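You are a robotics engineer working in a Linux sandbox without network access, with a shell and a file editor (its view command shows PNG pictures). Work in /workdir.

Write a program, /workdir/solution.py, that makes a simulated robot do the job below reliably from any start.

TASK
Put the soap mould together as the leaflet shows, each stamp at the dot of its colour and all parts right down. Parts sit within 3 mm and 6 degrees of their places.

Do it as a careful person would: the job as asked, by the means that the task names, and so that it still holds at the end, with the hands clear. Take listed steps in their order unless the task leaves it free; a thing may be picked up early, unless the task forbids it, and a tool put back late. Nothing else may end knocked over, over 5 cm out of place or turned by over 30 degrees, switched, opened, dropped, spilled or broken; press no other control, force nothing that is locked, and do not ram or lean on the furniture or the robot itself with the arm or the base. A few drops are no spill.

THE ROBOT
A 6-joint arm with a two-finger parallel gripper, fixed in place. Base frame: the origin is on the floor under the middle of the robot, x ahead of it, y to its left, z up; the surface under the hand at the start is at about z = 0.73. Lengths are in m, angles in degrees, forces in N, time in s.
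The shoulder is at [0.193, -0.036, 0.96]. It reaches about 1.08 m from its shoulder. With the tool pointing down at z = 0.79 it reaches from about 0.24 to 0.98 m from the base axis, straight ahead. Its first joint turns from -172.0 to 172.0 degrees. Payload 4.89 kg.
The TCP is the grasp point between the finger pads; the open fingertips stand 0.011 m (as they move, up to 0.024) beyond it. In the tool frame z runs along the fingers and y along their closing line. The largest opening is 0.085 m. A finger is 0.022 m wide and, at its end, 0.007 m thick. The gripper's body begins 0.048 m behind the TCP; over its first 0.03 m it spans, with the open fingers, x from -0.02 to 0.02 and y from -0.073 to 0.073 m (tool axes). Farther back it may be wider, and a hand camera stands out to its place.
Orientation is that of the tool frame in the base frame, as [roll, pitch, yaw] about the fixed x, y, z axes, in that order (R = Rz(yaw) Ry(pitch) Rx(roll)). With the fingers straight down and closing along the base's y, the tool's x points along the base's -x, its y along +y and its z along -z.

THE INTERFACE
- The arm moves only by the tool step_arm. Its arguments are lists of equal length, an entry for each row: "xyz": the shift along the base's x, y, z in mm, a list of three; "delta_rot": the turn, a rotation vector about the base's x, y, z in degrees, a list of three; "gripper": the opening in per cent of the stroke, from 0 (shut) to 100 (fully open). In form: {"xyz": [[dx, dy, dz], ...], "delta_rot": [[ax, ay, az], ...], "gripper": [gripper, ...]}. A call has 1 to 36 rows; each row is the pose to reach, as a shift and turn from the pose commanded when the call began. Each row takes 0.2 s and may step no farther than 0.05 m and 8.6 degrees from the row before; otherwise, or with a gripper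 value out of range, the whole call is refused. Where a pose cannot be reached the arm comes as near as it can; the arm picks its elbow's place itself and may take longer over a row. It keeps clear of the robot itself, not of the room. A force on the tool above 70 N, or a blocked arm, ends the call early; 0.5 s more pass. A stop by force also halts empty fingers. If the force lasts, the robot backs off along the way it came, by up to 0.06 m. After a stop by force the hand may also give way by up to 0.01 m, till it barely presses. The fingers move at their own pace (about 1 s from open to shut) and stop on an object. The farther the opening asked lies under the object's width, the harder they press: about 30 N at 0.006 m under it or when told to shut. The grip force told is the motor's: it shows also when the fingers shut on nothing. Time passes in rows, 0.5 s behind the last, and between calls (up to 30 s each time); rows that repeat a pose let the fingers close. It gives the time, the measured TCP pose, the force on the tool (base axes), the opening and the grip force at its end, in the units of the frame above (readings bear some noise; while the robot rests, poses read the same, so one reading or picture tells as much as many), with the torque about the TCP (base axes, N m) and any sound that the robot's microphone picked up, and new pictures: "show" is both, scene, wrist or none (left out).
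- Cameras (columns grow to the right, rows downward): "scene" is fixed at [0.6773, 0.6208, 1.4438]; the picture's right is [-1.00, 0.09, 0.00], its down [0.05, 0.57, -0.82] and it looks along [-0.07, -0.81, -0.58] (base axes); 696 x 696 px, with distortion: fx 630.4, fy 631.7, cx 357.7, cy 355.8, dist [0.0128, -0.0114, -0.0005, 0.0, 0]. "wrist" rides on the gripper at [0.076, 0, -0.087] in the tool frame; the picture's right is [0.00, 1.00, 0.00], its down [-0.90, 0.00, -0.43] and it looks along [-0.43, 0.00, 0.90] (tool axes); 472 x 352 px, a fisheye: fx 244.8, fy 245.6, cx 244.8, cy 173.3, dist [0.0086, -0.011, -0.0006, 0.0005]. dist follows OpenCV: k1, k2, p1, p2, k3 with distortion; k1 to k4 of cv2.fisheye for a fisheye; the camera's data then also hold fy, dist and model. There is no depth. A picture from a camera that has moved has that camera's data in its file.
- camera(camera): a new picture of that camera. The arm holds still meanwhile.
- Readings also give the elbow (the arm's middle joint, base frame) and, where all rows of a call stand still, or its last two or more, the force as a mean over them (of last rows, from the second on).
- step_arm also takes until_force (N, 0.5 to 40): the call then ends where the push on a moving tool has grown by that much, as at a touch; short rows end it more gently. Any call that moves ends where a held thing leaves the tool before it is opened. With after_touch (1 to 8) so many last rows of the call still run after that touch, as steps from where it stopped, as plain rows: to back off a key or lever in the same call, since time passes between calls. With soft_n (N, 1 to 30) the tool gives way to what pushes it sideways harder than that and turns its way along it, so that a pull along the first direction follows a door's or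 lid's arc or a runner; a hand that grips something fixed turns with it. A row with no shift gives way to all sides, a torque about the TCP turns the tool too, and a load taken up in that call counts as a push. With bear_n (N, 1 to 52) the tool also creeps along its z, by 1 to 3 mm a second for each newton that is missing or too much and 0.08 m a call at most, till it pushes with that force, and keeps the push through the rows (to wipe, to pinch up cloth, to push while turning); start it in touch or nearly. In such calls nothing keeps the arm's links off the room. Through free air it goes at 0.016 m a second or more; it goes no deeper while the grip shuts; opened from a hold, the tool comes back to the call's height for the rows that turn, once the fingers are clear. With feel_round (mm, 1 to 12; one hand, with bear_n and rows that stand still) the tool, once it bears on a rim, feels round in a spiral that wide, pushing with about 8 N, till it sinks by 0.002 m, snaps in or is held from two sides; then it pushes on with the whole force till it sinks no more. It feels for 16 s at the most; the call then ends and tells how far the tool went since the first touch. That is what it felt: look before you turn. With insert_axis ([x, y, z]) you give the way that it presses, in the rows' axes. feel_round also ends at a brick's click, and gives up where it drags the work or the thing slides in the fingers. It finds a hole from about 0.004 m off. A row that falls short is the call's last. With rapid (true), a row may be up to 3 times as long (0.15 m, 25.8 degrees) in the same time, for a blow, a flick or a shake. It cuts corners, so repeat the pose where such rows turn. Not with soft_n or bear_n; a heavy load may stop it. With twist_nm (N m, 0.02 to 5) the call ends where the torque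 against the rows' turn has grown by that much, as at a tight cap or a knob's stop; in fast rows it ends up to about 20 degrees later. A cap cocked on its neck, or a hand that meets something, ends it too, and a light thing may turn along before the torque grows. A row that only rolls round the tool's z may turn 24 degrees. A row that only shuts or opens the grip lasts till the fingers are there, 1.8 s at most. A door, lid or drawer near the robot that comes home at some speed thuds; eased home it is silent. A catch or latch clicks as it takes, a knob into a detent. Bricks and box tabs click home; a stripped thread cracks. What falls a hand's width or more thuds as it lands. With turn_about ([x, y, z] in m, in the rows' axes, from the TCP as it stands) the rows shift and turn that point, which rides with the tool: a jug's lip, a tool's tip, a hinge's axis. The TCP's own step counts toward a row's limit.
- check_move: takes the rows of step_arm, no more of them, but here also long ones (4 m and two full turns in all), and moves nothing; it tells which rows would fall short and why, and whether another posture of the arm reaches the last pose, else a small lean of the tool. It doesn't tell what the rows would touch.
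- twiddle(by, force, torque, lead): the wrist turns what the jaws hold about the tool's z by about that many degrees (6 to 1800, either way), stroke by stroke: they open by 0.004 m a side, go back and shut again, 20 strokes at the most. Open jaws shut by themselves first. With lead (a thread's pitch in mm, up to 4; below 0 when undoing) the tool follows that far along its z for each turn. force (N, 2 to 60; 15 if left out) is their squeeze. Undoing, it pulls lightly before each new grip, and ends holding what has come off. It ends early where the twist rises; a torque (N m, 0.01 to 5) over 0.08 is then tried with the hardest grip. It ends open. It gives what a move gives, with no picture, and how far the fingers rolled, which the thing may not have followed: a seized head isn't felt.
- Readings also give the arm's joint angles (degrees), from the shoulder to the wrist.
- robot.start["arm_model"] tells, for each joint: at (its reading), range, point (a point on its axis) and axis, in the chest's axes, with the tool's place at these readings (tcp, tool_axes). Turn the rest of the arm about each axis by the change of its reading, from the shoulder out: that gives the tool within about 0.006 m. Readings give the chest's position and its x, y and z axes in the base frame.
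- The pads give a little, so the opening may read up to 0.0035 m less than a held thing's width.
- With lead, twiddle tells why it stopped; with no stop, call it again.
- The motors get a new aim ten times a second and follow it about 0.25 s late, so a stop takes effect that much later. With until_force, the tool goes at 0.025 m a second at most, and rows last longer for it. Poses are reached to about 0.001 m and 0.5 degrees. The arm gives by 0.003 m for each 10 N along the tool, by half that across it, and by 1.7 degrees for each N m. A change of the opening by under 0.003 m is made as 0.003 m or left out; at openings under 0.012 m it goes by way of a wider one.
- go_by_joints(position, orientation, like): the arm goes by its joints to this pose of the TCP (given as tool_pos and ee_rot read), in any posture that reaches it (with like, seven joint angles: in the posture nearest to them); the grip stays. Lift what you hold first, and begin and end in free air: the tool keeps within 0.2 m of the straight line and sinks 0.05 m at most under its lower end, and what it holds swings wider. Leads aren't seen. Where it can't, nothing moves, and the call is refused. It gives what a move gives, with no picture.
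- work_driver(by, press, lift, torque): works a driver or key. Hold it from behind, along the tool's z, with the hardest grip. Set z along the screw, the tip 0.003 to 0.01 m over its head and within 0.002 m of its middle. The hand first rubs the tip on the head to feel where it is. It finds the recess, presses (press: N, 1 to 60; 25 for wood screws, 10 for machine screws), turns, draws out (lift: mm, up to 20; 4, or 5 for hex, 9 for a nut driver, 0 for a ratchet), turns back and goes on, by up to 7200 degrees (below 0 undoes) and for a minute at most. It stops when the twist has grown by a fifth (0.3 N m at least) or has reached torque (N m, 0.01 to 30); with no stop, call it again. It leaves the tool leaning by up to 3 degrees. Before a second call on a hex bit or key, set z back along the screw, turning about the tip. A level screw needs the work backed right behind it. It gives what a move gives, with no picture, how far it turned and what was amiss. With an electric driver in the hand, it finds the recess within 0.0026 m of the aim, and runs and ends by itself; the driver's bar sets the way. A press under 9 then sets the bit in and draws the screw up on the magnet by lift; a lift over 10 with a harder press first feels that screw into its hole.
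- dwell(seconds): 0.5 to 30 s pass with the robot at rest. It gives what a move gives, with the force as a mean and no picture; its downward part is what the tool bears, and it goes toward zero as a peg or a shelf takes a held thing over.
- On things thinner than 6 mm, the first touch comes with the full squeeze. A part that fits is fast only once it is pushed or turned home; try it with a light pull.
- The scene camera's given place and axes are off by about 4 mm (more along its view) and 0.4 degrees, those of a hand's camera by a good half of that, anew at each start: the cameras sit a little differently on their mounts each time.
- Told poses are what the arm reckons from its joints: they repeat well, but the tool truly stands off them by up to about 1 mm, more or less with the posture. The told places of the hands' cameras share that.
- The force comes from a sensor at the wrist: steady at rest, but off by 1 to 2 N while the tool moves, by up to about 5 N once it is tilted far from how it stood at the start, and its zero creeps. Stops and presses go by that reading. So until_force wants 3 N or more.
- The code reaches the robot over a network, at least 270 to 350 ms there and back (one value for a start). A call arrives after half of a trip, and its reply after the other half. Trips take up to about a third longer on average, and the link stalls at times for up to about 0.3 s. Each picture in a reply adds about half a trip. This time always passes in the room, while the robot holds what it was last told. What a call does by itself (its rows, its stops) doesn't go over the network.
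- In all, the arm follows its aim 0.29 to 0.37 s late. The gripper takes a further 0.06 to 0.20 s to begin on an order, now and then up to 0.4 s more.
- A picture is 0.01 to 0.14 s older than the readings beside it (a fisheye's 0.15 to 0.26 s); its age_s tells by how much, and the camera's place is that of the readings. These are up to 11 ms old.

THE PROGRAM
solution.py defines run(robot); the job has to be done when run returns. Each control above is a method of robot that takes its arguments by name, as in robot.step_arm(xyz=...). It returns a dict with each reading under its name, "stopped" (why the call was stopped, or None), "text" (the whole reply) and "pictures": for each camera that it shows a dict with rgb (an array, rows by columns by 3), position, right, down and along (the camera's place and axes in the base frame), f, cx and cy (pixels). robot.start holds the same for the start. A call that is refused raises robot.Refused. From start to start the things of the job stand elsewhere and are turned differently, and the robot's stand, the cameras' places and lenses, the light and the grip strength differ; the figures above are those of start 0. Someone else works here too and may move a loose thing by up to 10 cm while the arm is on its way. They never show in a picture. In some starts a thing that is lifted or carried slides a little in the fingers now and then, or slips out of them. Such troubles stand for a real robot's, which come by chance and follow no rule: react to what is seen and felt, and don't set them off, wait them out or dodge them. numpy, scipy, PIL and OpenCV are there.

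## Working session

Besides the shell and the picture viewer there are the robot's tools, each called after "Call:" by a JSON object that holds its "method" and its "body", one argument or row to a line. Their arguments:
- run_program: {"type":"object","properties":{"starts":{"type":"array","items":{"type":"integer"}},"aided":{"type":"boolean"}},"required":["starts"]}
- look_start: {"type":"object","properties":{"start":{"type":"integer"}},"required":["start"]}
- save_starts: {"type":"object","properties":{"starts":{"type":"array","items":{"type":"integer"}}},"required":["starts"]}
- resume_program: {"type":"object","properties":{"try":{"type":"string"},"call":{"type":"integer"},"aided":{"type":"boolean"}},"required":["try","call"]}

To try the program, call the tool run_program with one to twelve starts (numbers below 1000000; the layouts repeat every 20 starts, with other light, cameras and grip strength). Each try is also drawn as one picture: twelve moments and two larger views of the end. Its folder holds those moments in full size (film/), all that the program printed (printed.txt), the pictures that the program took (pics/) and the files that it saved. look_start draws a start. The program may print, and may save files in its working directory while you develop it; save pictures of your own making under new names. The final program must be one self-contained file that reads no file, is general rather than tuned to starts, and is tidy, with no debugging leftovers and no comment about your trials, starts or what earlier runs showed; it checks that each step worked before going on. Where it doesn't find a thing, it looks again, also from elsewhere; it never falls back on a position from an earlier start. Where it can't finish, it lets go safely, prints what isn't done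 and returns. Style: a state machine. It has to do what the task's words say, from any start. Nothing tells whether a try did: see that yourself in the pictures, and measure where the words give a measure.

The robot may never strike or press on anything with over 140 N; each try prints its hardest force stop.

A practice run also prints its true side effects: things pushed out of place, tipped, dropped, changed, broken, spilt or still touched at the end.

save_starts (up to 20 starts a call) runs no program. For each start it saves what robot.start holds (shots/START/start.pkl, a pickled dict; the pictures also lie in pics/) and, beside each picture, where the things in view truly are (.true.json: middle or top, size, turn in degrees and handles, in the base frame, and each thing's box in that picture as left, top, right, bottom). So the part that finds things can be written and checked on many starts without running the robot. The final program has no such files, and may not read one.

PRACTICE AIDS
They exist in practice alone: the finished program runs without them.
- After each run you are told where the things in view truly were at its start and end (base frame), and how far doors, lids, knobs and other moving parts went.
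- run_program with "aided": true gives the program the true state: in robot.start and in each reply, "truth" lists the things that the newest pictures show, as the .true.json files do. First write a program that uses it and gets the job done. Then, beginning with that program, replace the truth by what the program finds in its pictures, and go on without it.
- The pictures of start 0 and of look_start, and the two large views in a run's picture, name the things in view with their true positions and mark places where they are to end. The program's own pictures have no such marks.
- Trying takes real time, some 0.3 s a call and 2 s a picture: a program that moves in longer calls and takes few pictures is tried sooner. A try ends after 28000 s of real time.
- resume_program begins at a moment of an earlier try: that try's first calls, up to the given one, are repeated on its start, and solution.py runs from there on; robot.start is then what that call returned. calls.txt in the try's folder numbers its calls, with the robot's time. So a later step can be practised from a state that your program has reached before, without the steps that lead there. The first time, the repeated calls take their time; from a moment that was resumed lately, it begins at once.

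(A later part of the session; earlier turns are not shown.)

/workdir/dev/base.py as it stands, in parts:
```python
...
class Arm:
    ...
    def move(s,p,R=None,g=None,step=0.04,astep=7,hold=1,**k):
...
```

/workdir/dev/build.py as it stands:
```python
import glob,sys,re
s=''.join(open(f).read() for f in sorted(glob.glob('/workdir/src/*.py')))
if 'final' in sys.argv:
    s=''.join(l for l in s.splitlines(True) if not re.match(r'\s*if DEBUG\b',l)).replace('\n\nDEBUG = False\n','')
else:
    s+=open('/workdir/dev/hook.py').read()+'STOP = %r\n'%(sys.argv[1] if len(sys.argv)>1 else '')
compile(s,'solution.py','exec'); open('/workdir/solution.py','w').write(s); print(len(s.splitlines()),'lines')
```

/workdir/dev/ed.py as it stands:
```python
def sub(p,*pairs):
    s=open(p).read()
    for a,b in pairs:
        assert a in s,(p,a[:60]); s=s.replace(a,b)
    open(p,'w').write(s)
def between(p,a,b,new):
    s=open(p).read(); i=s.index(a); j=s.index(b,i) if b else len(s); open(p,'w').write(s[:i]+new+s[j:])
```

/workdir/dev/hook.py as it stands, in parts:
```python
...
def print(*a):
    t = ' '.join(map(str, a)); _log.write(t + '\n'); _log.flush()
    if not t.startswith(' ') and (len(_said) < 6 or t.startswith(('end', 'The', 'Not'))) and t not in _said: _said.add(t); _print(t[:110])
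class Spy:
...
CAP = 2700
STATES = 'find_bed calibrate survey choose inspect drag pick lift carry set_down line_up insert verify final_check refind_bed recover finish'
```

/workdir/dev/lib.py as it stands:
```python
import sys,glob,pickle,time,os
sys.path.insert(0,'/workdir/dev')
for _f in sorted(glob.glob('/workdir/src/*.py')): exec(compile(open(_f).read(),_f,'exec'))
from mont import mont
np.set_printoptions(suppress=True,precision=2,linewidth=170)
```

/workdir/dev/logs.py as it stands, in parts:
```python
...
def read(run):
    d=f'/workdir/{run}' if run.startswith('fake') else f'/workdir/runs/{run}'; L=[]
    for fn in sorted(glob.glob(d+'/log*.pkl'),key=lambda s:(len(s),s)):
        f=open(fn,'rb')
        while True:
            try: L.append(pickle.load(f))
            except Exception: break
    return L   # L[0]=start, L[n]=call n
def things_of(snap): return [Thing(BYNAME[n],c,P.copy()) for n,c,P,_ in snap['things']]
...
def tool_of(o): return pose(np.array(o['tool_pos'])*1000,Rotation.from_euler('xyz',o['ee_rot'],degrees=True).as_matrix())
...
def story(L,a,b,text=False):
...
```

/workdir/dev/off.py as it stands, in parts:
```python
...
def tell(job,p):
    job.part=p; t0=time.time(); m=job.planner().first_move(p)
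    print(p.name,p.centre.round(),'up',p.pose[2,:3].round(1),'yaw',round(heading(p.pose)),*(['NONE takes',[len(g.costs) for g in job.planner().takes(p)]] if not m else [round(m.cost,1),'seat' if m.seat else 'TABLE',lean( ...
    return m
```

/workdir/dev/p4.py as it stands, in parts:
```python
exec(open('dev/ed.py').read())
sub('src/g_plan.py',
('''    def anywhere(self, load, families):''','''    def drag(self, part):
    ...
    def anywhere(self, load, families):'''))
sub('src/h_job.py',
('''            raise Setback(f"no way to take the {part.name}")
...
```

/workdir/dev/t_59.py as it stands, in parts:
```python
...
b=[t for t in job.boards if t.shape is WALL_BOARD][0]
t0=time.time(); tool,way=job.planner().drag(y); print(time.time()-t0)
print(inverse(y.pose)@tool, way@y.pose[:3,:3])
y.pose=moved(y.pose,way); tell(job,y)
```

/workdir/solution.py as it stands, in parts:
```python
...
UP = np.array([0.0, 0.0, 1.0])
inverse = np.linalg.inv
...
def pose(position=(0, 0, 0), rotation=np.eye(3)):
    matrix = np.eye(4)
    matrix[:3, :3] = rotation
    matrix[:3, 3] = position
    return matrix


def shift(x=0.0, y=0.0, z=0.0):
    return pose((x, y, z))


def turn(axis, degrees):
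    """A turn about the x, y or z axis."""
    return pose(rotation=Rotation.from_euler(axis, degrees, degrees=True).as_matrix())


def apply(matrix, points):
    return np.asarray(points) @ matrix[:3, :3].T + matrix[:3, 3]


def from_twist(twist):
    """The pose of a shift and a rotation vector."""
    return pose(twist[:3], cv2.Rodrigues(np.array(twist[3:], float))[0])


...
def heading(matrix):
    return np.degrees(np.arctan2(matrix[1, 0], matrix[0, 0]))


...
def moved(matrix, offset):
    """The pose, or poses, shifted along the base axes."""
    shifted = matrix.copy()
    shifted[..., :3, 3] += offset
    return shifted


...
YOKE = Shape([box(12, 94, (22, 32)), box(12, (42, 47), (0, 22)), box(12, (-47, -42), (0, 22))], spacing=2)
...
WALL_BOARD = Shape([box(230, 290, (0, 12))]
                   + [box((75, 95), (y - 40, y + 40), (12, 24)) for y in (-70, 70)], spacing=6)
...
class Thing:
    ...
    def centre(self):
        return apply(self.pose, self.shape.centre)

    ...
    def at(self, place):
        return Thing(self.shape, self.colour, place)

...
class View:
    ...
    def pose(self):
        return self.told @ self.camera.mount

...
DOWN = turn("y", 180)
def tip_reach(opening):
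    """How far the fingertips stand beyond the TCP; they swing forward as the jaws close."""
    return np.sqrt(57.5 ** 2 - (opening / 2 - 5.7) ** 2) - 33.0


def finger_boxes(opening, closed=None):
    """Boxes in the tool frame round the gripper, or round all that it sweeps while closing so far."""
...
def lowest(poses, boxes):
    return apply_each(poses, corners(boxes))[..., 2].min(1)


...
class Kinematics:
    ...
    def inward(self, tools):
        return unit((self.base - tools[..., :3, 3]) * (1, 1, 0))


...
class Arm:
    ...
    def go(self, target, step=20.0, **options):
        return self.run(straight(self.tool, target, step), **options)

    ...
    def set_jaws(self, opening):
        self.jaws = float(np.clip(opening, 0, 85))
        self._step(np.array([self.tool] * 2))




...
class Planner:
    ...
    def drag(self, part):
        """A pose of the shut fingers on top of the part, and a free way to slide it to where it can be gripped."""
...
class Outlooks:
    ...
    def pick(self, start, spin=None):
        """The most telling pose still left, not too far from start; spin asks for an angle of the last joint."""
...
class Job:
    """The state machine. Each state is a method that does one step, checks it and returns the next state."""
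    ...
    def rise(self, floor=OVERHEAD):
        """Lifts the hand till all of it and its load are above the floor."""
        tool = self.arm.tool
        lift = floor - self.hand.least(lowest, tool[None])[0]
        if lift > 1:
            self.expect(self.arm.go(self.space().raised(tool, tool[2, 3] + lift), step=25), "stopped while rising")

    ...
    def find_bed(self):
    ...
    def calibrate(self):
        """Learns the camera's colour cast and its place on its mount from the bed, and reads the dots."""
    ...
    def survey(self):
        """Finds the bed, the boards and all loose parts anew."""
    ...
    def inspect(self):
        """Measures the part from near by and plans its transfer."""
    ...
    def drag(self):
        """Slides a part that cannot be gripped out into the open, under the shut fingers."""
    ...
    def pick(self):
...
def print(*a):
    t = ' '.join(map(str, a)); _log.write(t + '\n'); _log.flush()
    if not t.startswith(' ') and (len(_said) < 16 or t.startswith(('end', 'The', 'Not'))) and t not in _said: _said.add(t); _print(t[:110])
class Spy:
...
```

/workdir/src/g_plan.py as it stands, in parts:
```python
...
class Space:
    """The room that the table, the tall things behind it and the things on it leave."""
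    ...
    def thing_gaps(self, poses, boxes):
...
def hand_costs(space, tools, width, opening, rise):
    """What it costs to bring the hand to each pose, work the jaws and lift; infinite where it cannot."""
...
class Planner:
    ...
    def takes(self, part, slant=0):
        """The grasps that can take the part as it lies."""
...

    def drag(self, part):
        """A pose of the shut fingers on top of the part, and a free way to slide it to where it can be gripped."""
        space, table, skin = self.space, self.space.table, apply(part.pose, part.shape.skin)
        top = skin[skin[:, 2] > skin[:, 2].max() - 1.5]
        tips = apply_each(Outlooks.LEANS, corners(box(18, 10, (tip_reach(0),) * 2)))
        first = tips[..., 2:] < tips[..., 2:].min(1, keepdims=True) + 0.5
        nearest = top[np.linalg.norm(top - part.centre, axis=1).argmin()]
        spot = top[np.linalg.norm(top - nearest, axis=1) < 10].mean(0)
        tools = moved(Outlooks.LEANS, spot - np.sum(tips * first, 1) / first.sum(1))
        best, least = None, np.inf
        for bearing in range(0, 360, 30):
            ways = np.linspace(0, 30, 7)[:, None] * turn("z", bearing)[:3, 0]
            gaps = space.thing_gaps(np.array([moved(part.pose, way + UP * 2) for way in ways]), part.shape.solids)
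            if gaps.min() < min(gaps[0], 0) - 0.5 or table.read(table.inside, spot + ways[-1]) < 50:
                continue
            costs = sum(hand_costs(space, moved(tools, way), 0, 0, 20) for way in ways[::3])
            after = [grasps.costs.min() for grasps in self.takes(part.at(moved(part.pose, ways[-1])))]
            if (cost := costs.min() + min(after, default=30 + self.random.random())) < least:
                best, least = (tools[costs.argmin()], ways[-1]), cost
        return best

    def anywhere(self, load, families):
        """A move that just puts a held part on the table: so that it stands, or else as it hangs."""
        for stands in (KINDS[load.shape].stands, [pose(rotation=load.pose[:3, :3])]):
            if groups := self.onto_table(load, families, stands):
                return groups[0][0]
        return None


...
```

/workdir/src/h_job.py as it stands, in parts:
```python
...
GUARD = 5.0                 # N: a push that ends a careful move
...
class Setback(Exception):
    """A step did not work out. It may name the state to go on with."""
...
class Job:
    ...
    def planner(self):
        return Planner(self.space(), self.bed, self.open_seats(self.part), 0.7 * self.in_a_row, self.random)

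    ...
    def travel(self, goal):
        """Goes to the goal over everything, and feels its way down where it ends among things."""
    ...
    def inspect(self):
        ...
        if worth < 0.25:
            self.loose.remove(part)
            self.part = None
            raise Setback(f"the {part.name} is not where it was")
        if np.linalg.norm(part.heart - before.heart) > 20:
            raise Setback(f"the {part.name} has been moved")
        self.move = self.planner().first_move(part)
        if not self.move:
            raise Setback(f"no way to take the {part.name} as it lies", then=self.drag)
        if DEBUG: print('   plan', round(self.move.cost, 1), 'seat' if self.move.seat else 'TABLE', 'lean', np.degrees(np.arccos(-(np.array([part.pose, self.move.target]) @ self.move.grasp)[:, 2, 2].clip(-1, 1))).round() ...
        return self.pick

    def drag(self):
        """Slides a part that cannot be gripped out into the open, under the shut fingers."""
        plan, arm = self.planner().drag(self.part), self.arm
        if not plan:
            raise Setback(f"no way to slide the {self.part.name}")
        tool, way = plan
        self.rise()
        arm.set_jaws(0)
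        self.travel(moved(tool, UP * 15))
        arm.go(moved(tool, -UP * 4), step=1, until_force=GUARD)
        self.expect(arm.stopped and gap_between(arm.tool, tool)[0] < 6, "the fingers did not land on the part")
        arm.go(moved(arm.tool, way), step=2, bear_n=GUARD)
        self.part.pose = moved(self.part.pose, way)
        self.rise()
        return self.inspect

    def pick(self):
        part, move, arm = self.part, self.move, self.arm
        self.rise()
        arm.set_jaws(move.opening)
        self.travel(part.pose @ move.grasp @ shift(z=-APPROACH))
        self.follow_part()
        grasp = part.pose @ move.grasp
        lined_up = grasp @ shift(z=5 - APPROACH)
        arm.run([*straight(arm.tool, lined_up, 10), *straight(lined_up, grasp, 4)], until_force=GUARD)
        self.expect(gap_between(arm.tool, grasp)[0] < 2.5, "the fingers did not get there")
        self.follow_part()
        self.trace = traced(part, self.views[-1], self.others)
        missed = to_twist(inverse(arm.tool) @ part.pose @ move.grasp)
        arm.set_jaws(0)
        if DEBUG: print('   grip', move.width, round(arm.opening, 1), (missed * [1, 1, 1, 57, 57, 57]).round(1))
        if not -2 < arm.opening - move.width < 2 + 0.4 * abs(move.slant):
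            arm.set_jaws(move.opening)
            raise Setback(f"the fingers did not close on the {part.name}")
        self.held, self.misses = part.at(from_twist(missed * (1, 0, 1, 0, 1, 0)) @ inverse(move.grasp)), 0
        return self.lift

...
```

Call:
{"method": "run_program", "body": {
  "starts": [39,0],
  "aided": true
}}

```text
start 39: the program ran to its end; ended at 104 s after 40 calls; force stops 0; side effects: sm end0 is still touched; picture: runs/017_start39/film.png
truly, at the start (base frame, m): soap mould bed middle [0.735, -0.325, 0.741], turned -135.0 degrees; purple soap stamp middle [0.39, -0.588, 0.745], turned 161.0 degrees; green soap stamp middle [0.406, -0.451, 0.749], turned 145.0 degrees; yellow soap stamp middle [0.479, -0.402, 0.749], turned -15.0 degrees; pink soap stamp middle [0.314, -0.502, 0.746], turned 111.0 degrees; long mould wall middle [1.039, 0.035, 0.752], turned 150.0 degrees; short mould wall middle [0.831, -0.057, 0.762], turned 39.0 degrees; brass yoke middle [0.825, -0.096, 0.758], turned -137.0 degrees; long mould wall middle [0.961, -0.066, 0.764], turned -47.0 degrees; short mould wall middle [0.729, -0.185, 0.75], turned -81.0 degrees; brass yoke middle [1.014, -0.24, 0.736], turned -34.0 degrees; white divider middle [0.582, -0.51, 0.77], turned -136.0 degrees; white divider middle [0.536, -0.555, 0.77], turned -136.0 degrees; white divider middle [0.489, -0.6, 0.77], turned -136.0 degrees; red locking pin middle [0.65, -0.556, 0.777], turned -136.0 degrees; red locking pin middle [0.611, -0.594, 0.777], turned -136.0 degrees
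truly, at the end (base frame, m): soap mould bed middle [0.735, -0.325, 0.741], turned -135.0 degrees; purple soap stamp middle [0.39, -0.588, 0.745], turned 161.0 degrees; yellow soap stamp middle [0.479, -0.402, 0.749], turned -15.0 degrees; long mould wall middle [1.039, 0.035, 0.752], turned 150.0 degrees; short mould wall middle [0.831, -0.057, 0.762], turned 39.0 degrees; brass yoke middle [0.825, -0.096, 0.758], turned -137.0 degrees; long mould wall middle [0.961, -0.066, 0.764], turned -47.0 degrees; short mould wall middle [0.729, -0.185, 0.75], turned -81.0 degrees; brass yoke middle [1.014, -0.24, 0.736], turned -34.0 degrees; white divider middle [0.582, -0.51, 0.77], turned -136.0 degrees; white divider middle [0.536, -0.555, 0.77], turned -136.0 degrees; white divider middle [0.489, -0.6, 0.77], turned -136.0 degrees; red locking pin middle [0.65, -0.556, 0.777], turned -136.0 degrees; red locking pin middle [0.611, -0.594, 0.777], turned -136.0 degrees; red locking pin middle [0.572, -0.631, 0.777], turned -136.0 degrees; red locking pin middle [0.533, -0.669, 0.777], turned -136.0 degrees
yoke [ 83.54 -70.09  27.48] [-0.06  0.    1.  ]
", line 1760, in expect
    raise Setback(f"{trouble} ({self.arm.stopped or 'out of reach'})")
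<run_path>.Setb

start 0: the program ran to its end; ended at 113 s after 40 calls; force stops 0; side effects: sm yoke1 is still touched; picture: runs/017_start0/film.png
truly, at the start (base frame, m): soap mould bed middle [0.536, -0.333, 0.741], turned -133.0 degrees; purple soap stamp middle [0.205, -0.549, 0.749], turned -25.0 degrees; green soap stamp middle [0.285, -0.34, 0.747], turned -65.0 degrees; yellow soap stamp middle [0.296, -0.458, 0.749], turned -45.0 degrees; pink soap stamp middle [0.147, -0.457, 0.749], turned -150.0 degrees; long mould wall middle [0.86, -0.007, 0.761], turned 102.0 degrees; short mould wall middle [0.676, -0.116, 0.762], turned -25.0 degrees; brass yoke middle [0.506, -0.147, 0.746], turned 177.0 degrees; long mould wall middle [0.746, -0.066, 0.764], turned -41.0 degrees; short mould wall middle [0.732, -0.341, 0.75], turned -85.0 degrees; brass yoke middle [0.823, -0.217, 0.752], turned 0.0 degrees; white divider middle [0.368, -0.502, 0.77], turned -135.0 degrees; white divider middle [0.322, -0.548, 0.77], turned -135.0 degrees; white divider middle [0.276, -0.594, 0.77], turned -135.0 degrees; red locking pin middle [0.436, -0.547, 0.777], turned -135.0 degrees; red locking pin middle [0.398, -0.585, 0.777], turned -135.0 degrees
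truly, at the end (base frame, m): soap mould bed middle [0.536, -0.333, 0.741], turned -133.0 degrees; purple soap stamp middle [0.205, -0.549, 0.749], turned -25.0 degrees; green soap stamp middle [0.285, -0.34, 0.747], turned -65.0 degrees; yellow soap stamp middle [0.296, -0.458, 0.749], turned -45.0 degrees; pink soap stamp middle [0.147, -0.457, 0.749], turned -150.0 degrees; long mould wall middle [0.86, -0.007, 0.761], turned 102.0 degrees; short mould wall middle [0.676, -0.116, 0.762], turned -25.0 degrees; brass yoke middle [0.506, -0.147, 0.746], turned 177.0 degrees; long mould wall middle [0.746, -0.066, 0.764], turned -41.0 degrees; short mould wall middle [0.732, -0.341, 0.75], turned -85.0 degrees; brass yoke middle [0.823, -0.217, 0.752], turned 0.0 degrees; white divider middle [0.368, -0.502, 0.77], turned -135.0 degrees; white divider middle [0.322, -0.548, 0.77], turned -135.0 degrees; white divider middle [0.276, -0.594, 0.77], turned -135.0 degrees; red locking pin middle [0.436, -0.547, 0.777], turned -135.0 degrees; red locking pin middle [0.398, -0.585, 0.777], turned -135.0 degrees
yoke [ 27.69 157.31  22.06] [0.04 0.13 0.99]
", line 1760, in expect
    raise Setback(f"{trouble} ({self.arm.stopped or 'out of reach'})")
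<run_path>.Setb
```

```bash
cd /workdir; cat > dev/exp2.py <<'EOF'
def run(robot):
    spy = Spy(robot); job = spy.job = Job(spy); spy.state = 'exp'; arm = job.arm
    try:
        job.find_bed(); job.calibrate(); job.survey()
        job.open_seats = lambda part=None: [s for s in job.seats if s.shape is YOKE]
        b = [t for t in job.boards if t.shape is WALL_BOARD][0]
        y = min((t for t in job.loose if t.shape is YOKE), key=lambda t: abs(apply(inverse(b.pose), t.centre)[0] - 85) + abs(abs(apply(inverse(b.pose), t.centre)[1]) - 70))
        print('yoke', apply(inverse(b.pose), y.centre), y.pose[2, :3])
        job.part = y; job.inspect(); job.pick(); c = y.centre
        F = pose(y.pose[:3, 3] + UP * 3, b.pose[:3, :3])
        arm.go(moved(arm.tool, UP * 3), step=2)
        arm.go(F @ turn('y', 32) @ inverse(F) @ arm.tool, step=10, until_force=10); job.held = None; arm.set_jaws(50); arm.go(arm.tool @ shift(z=-45)); job.rise()
        job.survey()
        y = min((t for t in job.loose if t.shape is YOKE), key=lambda t: np.linalg.norm(t.centre - c)); job.part = y
        print('yoke', apply(inverse(b.pose), y.centre), y.pose[2, :3])
        for k in range(2):
            try: job.inspect()
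            except Setback as e: print(e)
            print('before', y.centre, 'call', spy.n); c = y.centre
            job.drag(); print('planned', y.centre - c, 'call', spy.n)
            try: job.inspect()
            except Setback as e: print(e)
            print('after', y.centre - c)
    except Exception: print(traceback.format_exc()[-300:])
    pickle.dump(('end', {}, {}, {}), spy.f); spy.f.close()
EOF
python3 dev/build.py; cat dev/exp2.py >> solution.py; sed -i 's/len(_said) < 6/len(_said) < 16/' solution.py
```

```text
2258 lines
```

Call:
{"method": "run_program", "body": {
  "starts": [39],
  "aided": true
}}

```text
start 39: the program ran to its end; ended at 289 s after 112 calls; force stops 0; side effects: none; picture: runs/018_start39/film.png
truly, at the start (base frame, m): soap mould bed middle [0.735, -0.325, 0.741], turned -135.0 degrees; purple soap stamp middle [0.39, -0.588, 0.745], turned 161.0 degrees; green soap stamp middle [0.406, -0.451, 0.749], turned 145.0 degrees; yellow soap stamp middle [0.479, -0.402, 0.749], turned -15.0 degrees; pink soap stamp middle [0.314, -0.502, 0.746], turned 111.0 degrees; long mould wall middle [1.039, 0.035, 0.752], turned 150.0 degrees; short mould wall middle [0.831, -0.057, 0.762], turned 39.0 degrees; brass yoke middle [0.825, -0.096, 0.758], turned -137.0 degrees; long mould wall middle [0.961, -0.066, 0.764], turned -47.0 degrees; short mould wall middle [0.729, -0.185, 0.75], turned -81.0 degrees; brass yoke middle [1.014, -0.24, 0.736], turned -34.0 degrees; white divider middle [0.582, -0.51, 0.77], turned -136.0 degrees; white divider middle [0.536, -0.555, 0.77], turned -136.0 degrees; white divider middle [0.489, -0.6, 0.77], turned -136.0 degrees; red locking pin middle [0.65, -0.556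, 0.777], turned -136.0 degrees; red locking pin middle [0.611, -0.594, 0.777], turned -136.0 degrees
truly, at the end (base frame, m): soap mould bed middle [0.735, -0.325, 0.741], turned -135.0 degrees; purple soap stamp middle [0.39, -0.588, 0.745], turned 161.0 degrees; green soap stamp middle [0.406, -0.451, 0.749], turned 145.0 degrees; yellow soap stamp middle [0.479, -0.402, 0.749], turned -15.0 degrees; pink soap stamp middle [0.314, -0.502, 0.746], turned 111.0 degrees; long mould wall middle [1.039, 0.035, 0.752], turned 150.0 degrees; short mould wall middle [0.831, -0.057, 0.762], turned 39.0 degrees; brass yoke middle [0.814, -0.107, 0.748], turned -124.0 degrees; long mould wall middle [0.961, -0.066, 0.764], turned -47.0 degrees; short mould wall middle [0.729, -0.185, 0.75], turned -81.0 degrees; brass yoke middle [1.014, -0.24, 0.736], turned -42.0 degrees; white divider middle [0.582, -0.51, 0.77], turned -136.0 degrees; white divider middle [0.536, -0.555, 0.77], turned -136.0 degrees; white divider middle [0.489, -0.6, 0.77], turned -136.0 degrees; red locking pin middle [0.65, -0.556, 0.777], turned -136.0 degrees; red locking pin middle [0.611, -0.594, 0.777], turned -136.0 degrees
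yoke [ 83.63 -70.35  27.15] [-0.05 -0.    1.  ]
yoke [100.55 -69.98  18.73] [ 1.    0.   -0.06]
before [ 813.07 -107.08  747.65] call 78
planned [-15.   -25.98   0.  ] call 84
the yoke has been moved
after [ 0.37  0.32 -0.15]
before [ 813.49 -106.76  747.23] call 97
planned [-15.   -25.98   0.  ] call 103
after [0.33 0.29 0.15]
```

```bash
cd /workdir; python3 - <<'EOF'
exec(open('dev/logs.py').read())
L=read('018_start39')
story(L,78,86,True)
for n in (81,82,83): print(n,L[n][1].keys(), tool_of(L[n][2])[:3,3], L[n][2]['text'][-400:])
EOF
```

```text
78 exp pic est [ 813.1 -107.1  747.7] tilt 90.0 yaw -152 | true-est [-0.1 -0.9  0.3] tilt 90 yaw -126.0
79 exp 2 [0. 0. 0.]  -> [ 0.   0.3 -0.1] F [-0.3, -0.5, 0.3] op 0.0  mean force: [-0.48, -0.32, 0.37]
80 exp 17 [-27.6   7.2 -13.2]  -> [-27.9   7.2 -13. ] F [-1.0, 0.0, 0.6] op 0.0 
81 exp 4 [  0.3   0.  -50.4] {'until_force': 6.0} -> [  0.4  -0.5 -50.9] F [-0.6, 0.2, 0.9] op 0.0 
82 exp 19 [ -0.1   0.5 -18.5] {'until_force': 5.0} -> [ -0.6   0.7 -14.5] F [-0.2, -0.2, 0.7] op 0.0 stopped in row 19: the force on the tool changed by as much as was asked; the commanded pose now lies on the row's line, as far along as the tool got
83 exp 16 [-15. -26.   0.] {'bear_n': 5.0} -> [-15.1 -25.3 -13.2] F [-0.4, 0.2, 0.5] op 0.0 
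84 exp 4 [-0.  -0.  87.6]  -> [ 0.2 -0.1 87.5] F [-0.5, -0.6, 0.0] op 0.0 
85 exp 2 [0. 0. 0.]  -> [-0.1  0.  -0.2] F [-0.5, -0.8, -0.7] op 84.8  mean force: [-0.49, -0.57, -0.4]
81 dict_keys(['xyz', 'delta_rot', 'gripper', 'until_force']) [ 804.4 -113.6  792.4] os: [0.8044, -0.1136, 0.7924]
ee_rot: [-179.9, 0.1, -60.1]
ft_force: [-0.6, 0.2, 0.9]
moment: [-0.04, -0.08, 0.01]
opening: 0.0
gripper_force: 13.4
joint angles: [-19.0, 47.3, 0.0, 75.8, 123.0, 89.9, -138.9]
elbow: [0.3579, -0.0949, 1.248]
joints allow a turn about the tool's z of: [310.0, -30.0]
chest position: [0.0001, -0.0, 0.9599]
chest axes: [[1.0, 0.0, 0.0], [0.0, 1.0, 0.0], [0.0, 0.0, 1.0]]
82 dict_keys(['xyz', 'delta_rot', 'gripper', 'until_force']) [ 803.8 -112.9  777.9] int angles: [-18.8, 48.4, 0.0, 76.2, 124.6, 90.3, -138.7]
elbow: [0.3629, -0.0962, 1.242]
joints allow a turn about the tool's z of: [310.0, -30.0]
chest position: [0.0001, -0.0, 0.9599]
chest axes: [[1.0, 0.0, 0.0], [0.0, 1.0, 0.0], [0.0, 0.0, 1.0]]
stopped in row 19: the force on the tool changed by as much as was asked; the commanded pose now lies on the row's line, as far along as the tool got
83 dict_keys(['xyz', 'delta_rot', 'gripper', 'bear_n']) [ 788.7 -138.2  764.7] pos: [0.7887, -0.1382, 0.7647]
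ee_rot: [179.8, -0.3, -60.1]
ft_force: [-0.4, 0.2, 0.5]
moment: [-0.02, -0.07, 0.02]
opening: 0.0
gripper_force: 13.1
joint angles: [-21.0, 48.2, 0.0, 78.9, 127.2, 90.3, -141.0]
elbow: [0.358, -0.1069, 1.243]
joints allow a turn about the tool's z of: [310.0, -30.0]
chest position: [0.0001, -0.0, 0.9599]
chest axes: [[1.0, 0.0, 0.0], [0.0, 1.0, 0.0], [0.0, 0.0, 1.0]]
```

```bash
cd /workdir; cat > dev/p5.py <<'EOF'
exec(open('dev/ed.py').read())
between('src/g_plan.py','    def drag(self, part):','    def anywhere(','''    def shove(self, part):
        """Where the shut fingers begin and end a push that slides the part to where it can be gripped, or None."""
        space, table, skin = self.space, self.space.table, apply(part.pose, part.shape.skin)
        beside = Space(space.model, table, [*space.things, part])
        level = skin[:, 2].min() + min(0.4 * np.ptp(skin[:, 2]), 6)
        outward = np.cross(UP, space.model.inward(part.pose))
        leans = [from_twist(np.r_[0, 0, 0, outward * np.radians(lean)]) for lean in (0, 20, 35)]
        best, least = None, np.inf
        for bearing in range(0, 360, 15):
            frame = shift(*part.centre[:2], level) @ turn("z", bearing)
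            ways, local = np.linspace(0, 28, 8)[:, None] * frame[:3, 0], apply(inverse(frame), skin)
            gaps = space.thing_gaps(np.array([moved(part.pose, way + UP * 2) for way in ways]), part.shape.solids)
            if gaps.min() < min(gaps[0], 0) - 0.5 or table.read(table.inside, part.centre + ways[-1]) < 50:
                continue
            tips = np.array([(ahead.min() - 19, aside, 0) for aside in range(-60, 61, 2)
                             if len(ahead := local[abs(local[:, 1] - aside) < 7.5, 0])])
            hands = np.array([lean @ turn("z", bearing + spin) @ DOWN @ shift(z=-tip_reach(0))
                              for lean in leans for spin in (90, -90)])
            hands = moved(hands, -UP * lowest(hands, finger_boxes(0))[:, None])
            tools = np.concatenate([moved(hands, tip) for tip in apply(frame, tips)])
            costs = (hand_costs(beside, tools, 0, 0, 20) + np.repeat(abs(tips[:, 1]), len(hands)) / 20
                     + sum(hand_costs(space, moved(tools, frame[:3, 0] * far), 0, 0, 20) for far in (20, 40)))
            if np.isfinite(costs.min()):
                after = [grasps.costs.min() for grasps in self.takes(part.at(moved(part.pose, ways[-1])))]
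                if (cost := costs.min() + min(after, default=30) + self.whim * self.random.random()) < least:
                    best, least = (tools[costs.argmin()], moved(tools[costs.argmin()], frame[:3, 0] * 40)), cost
        return best

''')
between('src/h_job.py','    def drag(self):','    def pick(self):','''    def shove(self):
        """Pushes a part that cannot be gripped out into the open, with the shut fingers."""
        push = self.planner().shove(self.part)
        if not push:
            raise Setback(f"no way to push the {self.part.name} free")
        self.rise()
        self.arm.set_jaws(0)
        self.travel(push[0])
        self.arm.go(push[1], step=2, until_force=GUARD)
        self.arm.go(push[0], step=10)
        self.rise()
        return self.survey

''')
sub('src/h_job.py',('then=self.drag','then=self.shove'))
sub('dev/hook.py',('inspect drag pick','inspect shove pick'))
sub('dev/t_59.py',('tool,way=job.planner().drag(y)','tool,end=job.planner().shove(y); way=(end-tool)[:3,3]*.7'),('y.pose=moved(y.pose,way); tell(job,y)',''))
sub('dev/exp2.py',("job.drag(); print('planned', y.centre - c, 'call', spy.n)","job.shove(); job.survey(); y = job.part = min((t for t in job.loose if t.shape is YOKE), key=lambda t: np.linalg.norm(t.centre - c))"),("print('after', y.centre - c)","print('after', y.centre - c, heading(y.pose), job.move and job.move.cost)"))
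EOF
python3 dev/p5.py; python3 dev/t_59.py; python3 dev/build.py; cat dev/exp2.py >> solution.py; sed -i 's/len(_said) < 6/len(_said) < 16/' solution.py
```

```text
0.8613331317901611
[[  0.01  -0.03  -1.    24.42]
 [ -1.    -0.06  -0.01 -51.77]
 [ -0.06   1.    -0.03 -16.92]
 [  0.     0.     0.     1.  ]] [-0.85 -1.73 27.93]
2262 lines
```

Call:
{"method": "run_program", "body": {
  "starts": [39],
  "aided": true
}}

```text
start 39: the program ran to its end; ended at 388 s after 152 calls; force stops 0; side effects: none; picture: runs/019_start39/film.png
truly, at the start (base frame, m): soap mould bed middle [0.735, -0.325, 0.741], turned -135.0 degrees; purple soap stamp middle [0.39, -0.588, 0.745], turned 161.0 degrees; green soap stamp middle [0.406, -0.451, 0.749], turned 145.0 degrees; yellow soap stamp middle [0.479, -0.402, 0.749], turned -15.0 degrees; pink soap stamp middle [0.314, -0.502, 0.746], turned 111.0 degrees; long mould wall middle [1.039, 0.035, 0.752], turned 150.0 degrees; short mould wall middle [0.831, -0.057, 0.762], turned 39.0 degrees; brass yoke middle [0.825, -0.096, 0.758], turned -137.0 degrees; long mould wall middle [0.961, -0.066, 0.764], turned -47.0 degrees; short mould wall middle [0.729, -0.185, 0.75], turned -81.0 degrees; brass yoke middle [1.014, -0.24, 0.736], turned -34.0 degrees; white divider middle [0.582, -0.51, 0.77], turned -136.0 degrees; white divider middle [0.536, -0.555, 0.77], turned -136.0 degrees; white divider middle [0.489, -0.6, 0.77], turned -136.0 degrees; red locking pin middle [0.65, -0.556, 0.777], turned -136.0 degrees; red locking pin middle [0.611, -0.594, 0.777], turned -136.0 degrees
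truly, at the end (base frame, m): soap mould bed middle [0.735, -0.325, 0.741], turned -135.0 degrees; purple soap stamp middle [0.39, -0.588, 0.745], turned 161.0 degrees; green soap stamp middle [0.406, -0.451, 0.749], turned 145.0 degrees; yellow soap stamp middle [0.479, -0.402, 0.749], turned -15.0 degrees; pink soap stamp middle [0.314, -0.502, 0.746], turned 111.0 degrees; long mould wall middle [1.039, 0.035, 0.752], turned 150.0 degrees; short mould wall middle [0.831, -0.057, 0.762], turned 39.0 degrees; brass yoke middle [0.78, -0.134, 0.736], turned 44.0 degrees; long mould wall middle [0.961, -0.066, 0.764], turned -47.0 degrees; short mould wall middle [0.729, -0.185, 0.75], turned -81.0 degrees; brass yoke middle [1.014, -0.24, 0.736], turned -34.0 degrees; white divider middle [0.582, -0.51, 0.77], turned -136.0 degrees; white divider middle [0.536, -0.555, 0.77], turned -136.0 degrees; white divider middle [0.489, -0.6, 0.77], turned -136.0 degrees; wall board middle [0.935, -0.09, 0.742], turned -137.0 degrees
yoke [ 83.34 -70.02  27.2 ] [-0.06  0.    1.  ]
yoke [ 98.66 -69.59  18.25] [ 1.    0.01 -0.04]
before [ 814.46 -105.72  747.69] call 78
after [ 0.15 -0.61  0.74] -21.782392709299657 31.710049223599754
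before [ 814.57 -106.37  748.01] call 117
after [-35.   -27.09 -11.52] 52.93384280728758 25.710204570224136
```

```bash
cd /workdir; python3 - <<'EOF'
exec(open('dev/logs.py').read())
L=read('019_start39')
story(L,78,87,True)
story(L,117,126,True)
for n in (78,117):
    T=things_of(L[n+1][3]); y=[t for t,r in zip(T,L[n+1][3]['things']) if r[3]][0]
    for m in (n+3,n+4): print(m,(inverse(y.pose)@tool_of(L[m][2])@shift(z=tip_reach(0))).round(1)[:3])
EOF
```

```text
78 exp pic est [ 814.5 -105.7  747.7] tilt 90.0 yaw -155 | true-est [ 0.5 -0.3  0.3] tilt 90 yaw -126.0
79 exp 2 [0. 0. 0.]  -> [0.4 0.3 0.1] F [-0.3, -0.8, 0.3] op 0.0  mean force: [-0.37, -0.63, 0.44]
80 exp 18 [-49.6  76.1 -13. ]  -> [-50.2  75.9 -13.1] F [-0.1, -0.3, 0.3] op 0.0 
81 exp 5 [  0.6   0.2 -68.2] {'until_force': 6.0} -> [  1.3   0.9 -68.2] F [-0.1, -0.5, 0.4] op 0.0 
82 exp 21 [-20.7 -35.3  -0. ] {'until_force': 5.0} -> [ -8.5 -14.    0.7] F [0.2, -0.2, -0.3] op 0.0 stopped in row 11: the force on the tool changed by as much as was asked; the commanded pose now lies on the row's line, as far along as the tool got
83 exp 2 [ 7.8 13.3 -0.7]  -> [ 7.6 12.9 -1.9] F [-0.1, -0.1, -0.1] op 0.0 
84 exp 4 [-0.   0.  82.7]  -> [ 0.2  0.3 83.1] F [0.2, -0.5, 0.1] op 0.0 
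85 exp 2 [0. 0. 0.]  -> [ 0.1 -0.1  0. ] F [0.1, -0.4, -0.1] op 84.8  mean force: [0.28, -0.23, -0.12]
86 exp 7 [160.5 104.9 111.4]  -> [160.8 103.8 111.3] F [-0.2, -0.1, 0.2] op 84.8 
117 exp pic est [ 814.6 -106.4  748. ] tilt 90.0 yaw -128 | true-est [ 0.4 -0.6 -0. ] tilt 90 yaw -126.0
118 exp 2 [0. 0. 0.]  -> [-0.3 -0.3 -0.1] F [-0.9, -0.6, 0.3] op 0.0  mean force: [-0.81, -0.28, 0.55]
119 exp 18 [ 85.9  13.4 -14.4]  -> [ 85.7  13.6 -14.5] F [-0.4, -0.4, 0.3] op 0.0 
120 exp 5 [  0.2  -0.2 -69.7] {'until_force': 6.0} -> [  0.8  -0.1 -69.8] F [-0.1, 0.0, -0.5] op 0.0 
121 exp 21 [-28.9 -28.4   0.1] {'until_force': 5.0} -> [-28.6 -28.8   0.6] F [-0.4, 0.4, 0.0] op 0.0 
122 exp 5 [28.  28.7 -0.5]  -> [27.  29.2 -1.1] F [-0.9, -0.4, 0.4] op 0.0 
123 exp 4 [ 0.   0.  81.9]  -> [ 0.2 -0.2 82.5] F [-0.3, 0.0, 0.3] op 0.0 
124 exp 2 [0. 0. 0.]  -> [ 0.1  0.1 -0.2] F [-0.3, -0.2, 0.2] op 84.8  mean force: [-0.23, -0.15, 0.03]
125 exp 10 [  8.5 290.2  67.4]  -> [  8.3 290.1  67.3] F [1.2, -1.3, 0.1] op 85.1 
81 [[ -0.3   0.1  -0.9   3.4]
 [  0.9   0.3  -0.3  58.1]
 [  0.2  -1.   -0.2 -12.4]]
82 [[-0.3  0.1 -0.9  4.1]
 [ 0.9  0.3 -0.3 54.6]
 [ 0.2 -1.  -0.2  3.6]]
120 [[  0.   -0.   -1.   -1.3]
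 [  1.   -0.    0.  -55.5]
 [ -0.   -1.    0.  -17.3]]
121 [[  0.   -0.   -1.   -0.7]
 [  1.   -0.    0.  -54.2]
 [ -0.   -1.   -0.   23.2]]
```

```bash
cd /workdir; python3 - <<'EOF'
exec(open('dev/ed.py').read())
sub('src/g_plan.py',('''                if (cost := costs.min() + min(after, default=30) + self.whim * self.random.random()) < least:
''','''                cost = costs.min() + min(after, default=30) - 3 * min(gaps.min(), 2) + self.whim * self.random.random()
                if cost < least:
'''))
sub('src/h_job.py',('self.arm.go(push[1], step=2, until_force=GUARD)','self.arm.go(push[1], step=2, until_force=GUARD + 2)'))
EOF
python3 dev/build.py; python3 dev/t_59.py; grep -n -B14 -A14 "may not sit right" runs/016_start63/log.txt | cut -c1-140;  grep -n -B6 -A10 "may not sit right" runs/016_start59/log.txt | cut -c1-140
```

```text
2263 lines
0.7306873798370361
[[ -0.     0.03  -1.    24.42]
 [  0.98  -0.2   -0.01 -57.18]
 [ -0.2   -0.98  -0.03 -14.87]
 [  0.     0.     0.     1.  ]] [-0.92  5.56 27.43]
501- > pick call 836 pic 256 t 1793 cpu 197 divider
502-   near [0.74 0.95]
503-   near [0.25 0.94]
504-   grip 4.0 4.0 [ 0.2  0.7  0.8  0.4  0.  -1.1]
505- > lift call 843 pic 258 t 1808 cpu 197 divider
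506- > carry call 845 pic 258 t 1812 cpu 197 divider
507- > line_up call 847 pic 259 t 1816 cpu 197 divider
508-   bed 0.74 [0.4 0.1 0. ]
509-   bed 0.71 [ 0.   0.4 -0. ]
510- > insert call 851 pic 261 t 1821 cpu 198 divider
511-   in 0.1 [-0.8 -0.1  0. ]
512- > verify call 856 pic 261 t 1837 cpu 198 divider
513-   bed 0.67 [ 0.1 -0.4 -0. ]
514-   sits 0.75 [0.51 0.   0.42] rival 0.83 [1.05 2.71 0.34] col 0.85
515:verify: the divider may not sit right
516- > inspect call 863 pic 264 t 1847 cpu 200 divider
517-   bed 0.6 [ 0.  -1.5  0.3]
518-   sits 0.86 [ 0.27 -0.    0.03] rival 0.88 [ 0.68 -0.13  0.05] col 0.81
519- > choose call 867 pic 266 t 1854 cpu 201 
520-   costs [0.2]
521- > inspect call 867 pic 266 t 1854 cpu 201 divider
522-   inspect 0.85 [ 487. -594.  769.] [-0.  0.  1.]
523-   plan 0.2 seat lean [0. 0.] 
524- > pick call 871 pic 268 t 1862 cpu 202 divider
525-   near [0.42 0.91]
526-   near [0.54 0.93]
527-   grip 4.0 4.0 [-0.2  0.2 -0.3  0.  -0.   0.4]
528- > lift call 878 pic 270 t 1880 cpu 202 divider
529- > carry call 880 pic 270 t 1884 cpu 202 divider
366-   bed 0.73 [ 0.2  0.  -0. ]
367- > insert call 600 pic 207 t 1312 cpu 117 divider
368-   in 0.1 [ 0.1  0.6 -0.3]
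369- > verify call 605 pic 207 t 1328 cpu 117 divider
370-   bed 0.7 [-0.1 -0.2  0.1]
371-   sits 0.68 [0.58 0.   0.56] rival 0.77 [0.8  2.59 0.6 ] col 0.7
372:verify: the divider may not sit right
373- > inspect call 612 pic 210 t 1339 cpu 118 divider
374-   bed 0.71 [ 0.1 -0.2  0. ]
375-   sits 0.86 [0.65 0.   0.28] rival 0.9 [0.79 0.01 0.37] col 0.51
376- > choose call 616 pic 212 t 1345 cpu 119 
377-   costs [0.1 0.1]
378- > inspect call 616 pic 212 t 1345 cpu 120 divider
379-   inspect 0.79 [ 535. -555.  770.] [-0.  0.  1.]
380-   plan 0.1 seat lean [0. 0.] 
381- > pick call 620 pic 214 t 1353 cpu 121 divider
382-   near [0.57 0.94]
```

```bash
cd /workdir; for s in 51 53 55 57 63 66 69; do echo "== $s"; grep -v "^ " runs/016_start$s/log.txt | cut -c1-120; done; grep -n -A22 "insert call 660" runs/016_start69/log.txt | cut -c1-140
```

```text
== 51
lift: the green stamp slipped out of the fingers
inspect: the long wall has been moved
The mould is put together.
end calls 703 pics 247 t 1512 cpu 145 loose 0 setbacks 2 MB 239
== 53
lift: the purple stamp slipped out of the fingers
inspect: the long wall has been moved
inspect: the long wall has been moved
The mould is put together.
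end calls 773 pics 275 t 1697 cpu 176 loose 0 setbacks 3 MB 240
== 55
pick: the purple stamp is not where it was
lift: the short wall slipped out of the fingers
The mould is put together.
end calls 754 pics 257 t 1724 cpu 247 loose 0 setbacks 2 MB 263
== 57
The mould is put together.
end calls 690 pics 229 t 1540 cpu 169 loose 0 setbacks 0 MB 225
== 63
verify: the divider may not sit right
The mould is put together.
end calls 996 pics 308 t 2142 cpu 226 loose 0 setbacks 1 MB 275
== 66
The mould is put together.
end calls 690 pics 231 t 1608 cpu 198 loose 0 setbacks 0 MB 308
== 69
carry: the purple stamp slipped out of the fingers
carry: the green stamp slipped out of the fingers
inspect: the divider has been moved
The mould is put together.
end calls 865 pics 297 t 1858 cpu 253 loose 0 setbacks 3 MB 235
404: > insert call 660 pic 230 t 1367 cpu 150 divider
405-   bed 0.74 [-0.1  0.6  0.1]
406-   in 12.2 [-0.2 -0.4 -0.4]
407-   bed 0.75 [-0.2 -0.5  0.1]
408-   in 12.0 [0.3 0.1 0. ]
409-   bed 0.75 [-0.5  0.   0.1]
410-   in 11.8 [-0.3  0.2  0.1]
411-   bed 0.79 [0.3 0.1 0. ]
412-   in 12.1 [ 0.3  0.2 -0.2]
413- > verify call 674 pic 234 t 1412 cpu 152 divider
414-   bed 0.73 [ 0.3 -0.5 -0. ]
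415-   sits 0.84 [ 0.22 -0.    0.07] rival 0.87 [ 0.41 -0.18  0.17] col 0.39
416- > choose call 680 pic 237 t 1419 cpu 153 
417-   costs [0.1 0.1]
418- > inspect call 680 pic 237 t 1419 cpu 154 divider
419-   inspect 0.72 [ 544. -538.  770.] [0. 0. 1.]
420-   plan 0.1 seat lean [0. 0.] 
421- > pick call 684 pic 239 t 1427 cpu 155 divider
422-   near [0.82 0.91]
423-   near [0.61 0.93]
424-   grip 4.0 4.0 [-0.1 -0.2 -0.2 -0.1  0.2 -0.1]
425- > lift call 691 pic 241 t 1440 cpu 155 divider
426- > carry call 693 pic 241 t 1444 cpu 155 divider
```

```bash
cd /workdir; grep -E "^ > (inspect|set_down|verify)|plan|POOR|slots|  inspect|costs" runs/016_start63/log.txt | cut -c1-110 | sed -n 18,120p
```

```text
 > inspect call 126 pic 40 t 289 cpu 41 yellow stamp
   inspect 0.86 [ 292. -579.  738.] [ 0. -0.  1.]
   plan 5.6 TABLE lean [0. 0.] 
 > set_down call 145 pic 45 t 328 cpu 46 yellow stamp
 > inspect call 150 pic 46 t 337 cpu 46 yellow stamp
   inspect 0.9 [ 291. -579.  738.] [0. 0. 1.]
   plan 5.6 TABLE lean [0. 0.] 
 > set_down call 169 pic 51 t 376 cpu 50 yellow stamp
 > inspect call 174 pic 52 t 384 cpu 50 yellow stamp
   inspect 0.89 [ 291. -580.  738.] [0. 0. 1.]
   plan 5.6 TABLE lean [0. 0.] 
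 > set_down call 193 pic 57 t 423 cpu 54 yellow stamp
 > inspect call 198 pic 58 t 431 cpu 54 yellow stamp
   inspect 0.94 [ 292. -580.  736.] [-0.  0.  1.]
   plan 2.1 seat lean [0. 0.] 
 > verify call 225 pic 66 t 480 cpu 56 yellow stamp
   costs [2.1 2.5 2.3]
 > inspect call 232 pic 69 t 490 cpu 57 purple stamp
   inspect 0.85 [ 444. -511.  749.] [-0. -0.  1.]
   plan 2.7 seat lean [0. 0.] 
 > verify call 268 pic 80 t 573 cpu 59 purple stamp
   costs [2.5 2.3]
 > inspect call 275 pic 83 t 582 cpu 60 pink stamp
   inspect 0.85 [ 391. -438.  749.] [-0. -0.  1.]
   plan 5.7 TABLE lean [0. 0.] 
 > set_down call 292 pic 88 t 625 cpu 65 pink stamp
 > inspect call 297 pic 89 t 634 cpu 65 pink stamp
   inspect 0.77 [ 290. -580.  738.] [0. 0. 1.]
   plan 5.7 TABLE lean [0. 0.] 
 > set_down call 316 pic 94 t 670 cpu 69 pink stamp
 > inspect call 321 pic 95 t 678 cpu 69 pink stamp
   inspect 0.86 [ 291. -579.  738.] [0. 0. 1.]
   plan 5.7 TABLE lean [0. 0.] 
 > set_down call 340 pic 100 t 718 cpu 74 pink stamp
 > inspect call 345 pic 101 t 726 cpu 74 pink stamp
   inspect 0.84 [ 291. -580.  738.] [ 0. -0.  1.]
   plan 5.7 TABLE lean [0. 0.] 
 > set_down call 364 pic 106 t 765 cpu 78 pink stamp
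 > inspect call 369 pic 107 t 773 cpu 78 pink stamp
   inspect 0.87 [ 291. -580.  738.] [0. 0. 1.]
   plan 5.7 TABLE lean [0. 0.] 
 > set_down call 388 pic 112 t 812 cpu 83 pink stamp
 > inspect call 393 pic 113 t 820 cpu 83 pink stamp
   inspect 0.89 [ 291. -580.  737.] [0. 0. 1.]
   plan 5.7 TABLE lean [0. 0.] 
 > set_down call 412 pic 118 t 861 cpu 87 pink stamp
 > inspect call 417 pic 119 t 870 cpu 87 pink stamp
   inspect 0.9 [ 292. -580.  737.] [0. 0. 1.]
   plan 2.2 seat lean [0. 0.] 
 > verify call 445 pic 127 t 920 cpu 88 pink stamp
   costs [2.5]
 > inspect call 452 pic 130 t 928 cpu 89 green stamp
   inspect 0.83 [ 482. -310.  740.] [ 0.25 -0.02  0.97]
   plan 2.6 seat lean [15.  0.] 
 > verify call 487 pic 141 t 1006 cpu 91 green stamp
   costs [1.1 2.5]
 > inspect call 494 pic 144 t 1015 cpu 92 long wall
   slots [0.86 0.76] [699. 733.] -0.07
   inspect 0.81 [966. -71. 764.] [ 0. -0.  1.]
   plan 1.0 seat lean [0. 0.] 
 > verify call 521 pic 153 t 1069 cpu 94 long wall
   slots [0.8  0.64] [715. 766.] -0.12
   costs [2.5]
 > inspect call 528 pic 156 t 1080 cpu 95 long wall
   slots [0.84 0.7 ] [584. 630.] -0.1
   inspect 0.79 [1026.   26.  763.] [-0.07 -0.09  0.99]
   plan 2.5 seat lean [26. 30.] 
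 > verify call 559 pic 166 t 1153 cpu 98 long wall
   slots [0.85 0.78] [760. 709.] -0.11
   costs [2.3 2.3 2.3 2.3]
 > inspect call 566 pic 169 t 1165 cpu 107 pin
   inspect 0.53 [ 533. -662.  778.] [ 0. -0.  1.]
   plan 2.2 seat lean [0. 0.] 
 > verify call 589 pic 176 t 1231 cpu 111 pin
   costs [2.3 2.3 2.3]
 > inspect call 595 pic 179 t 1239 cpu 117 pin
   inspect 0.58 [ 610. -585.  777.] [-0.  0.  1.]
   plan 2.3 seat lean [0. 0.] 
 > verify call 618 pic 186 t 1301 cpu 121 pin
   costs [2.3 2.3]
 > inspect call 624 pic 189 t 1308 cpu 125 pin
   inspect 0.72 [ 571. -622.  777.] [0. 0. 1.]
   plan 2.2 seat lean [0. 0.] 
 > verify call 648 pic 196 t 1370 cpu 128 pin
   costs [2.3]
 > inspect call 654 pic 199 t 1379 cpu 130 pin
   inspect 0.54 [ 648. -546.  776.] [0. 0. 1.]
   plan 2.3 seat lean [0. 0.] 
 > verify call 677 pic 206 t 1430 cpu 134 pin
   costs [18.3  0.1]
 > inspect call 683 pic 209 t 1438 cpu 150 short wall
   inspect 0.77 [ 741. -162.  750.] [0. 0. 1.]
   plan 0.1 seat lean [0. 0.] 
 > verify call 710 pic 217 t 1516 cpu 153 short wall
   costs [18.3]
 > inspect call 717 pic 220 t 1525 cpu 164 short wall
   inspect 0.74 [ 976. -297.  736.] [-1. -0. -0.]
   plan 18.1 TABLE lean [15. 15.] 
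 > set_down call 738 pic 227 t 1589 cpu 176 short wall
 > inspect call 743 pic 228 t 1597 cpu 176 short wall
   inspect 0.75 [ 291. -581.  737.] [-1. -0. -0.]
   plan 12.5 TABLE lean [30. 60.] 
 > set_down call 762 pic 233 t 1645 cpu 185 short wall
```

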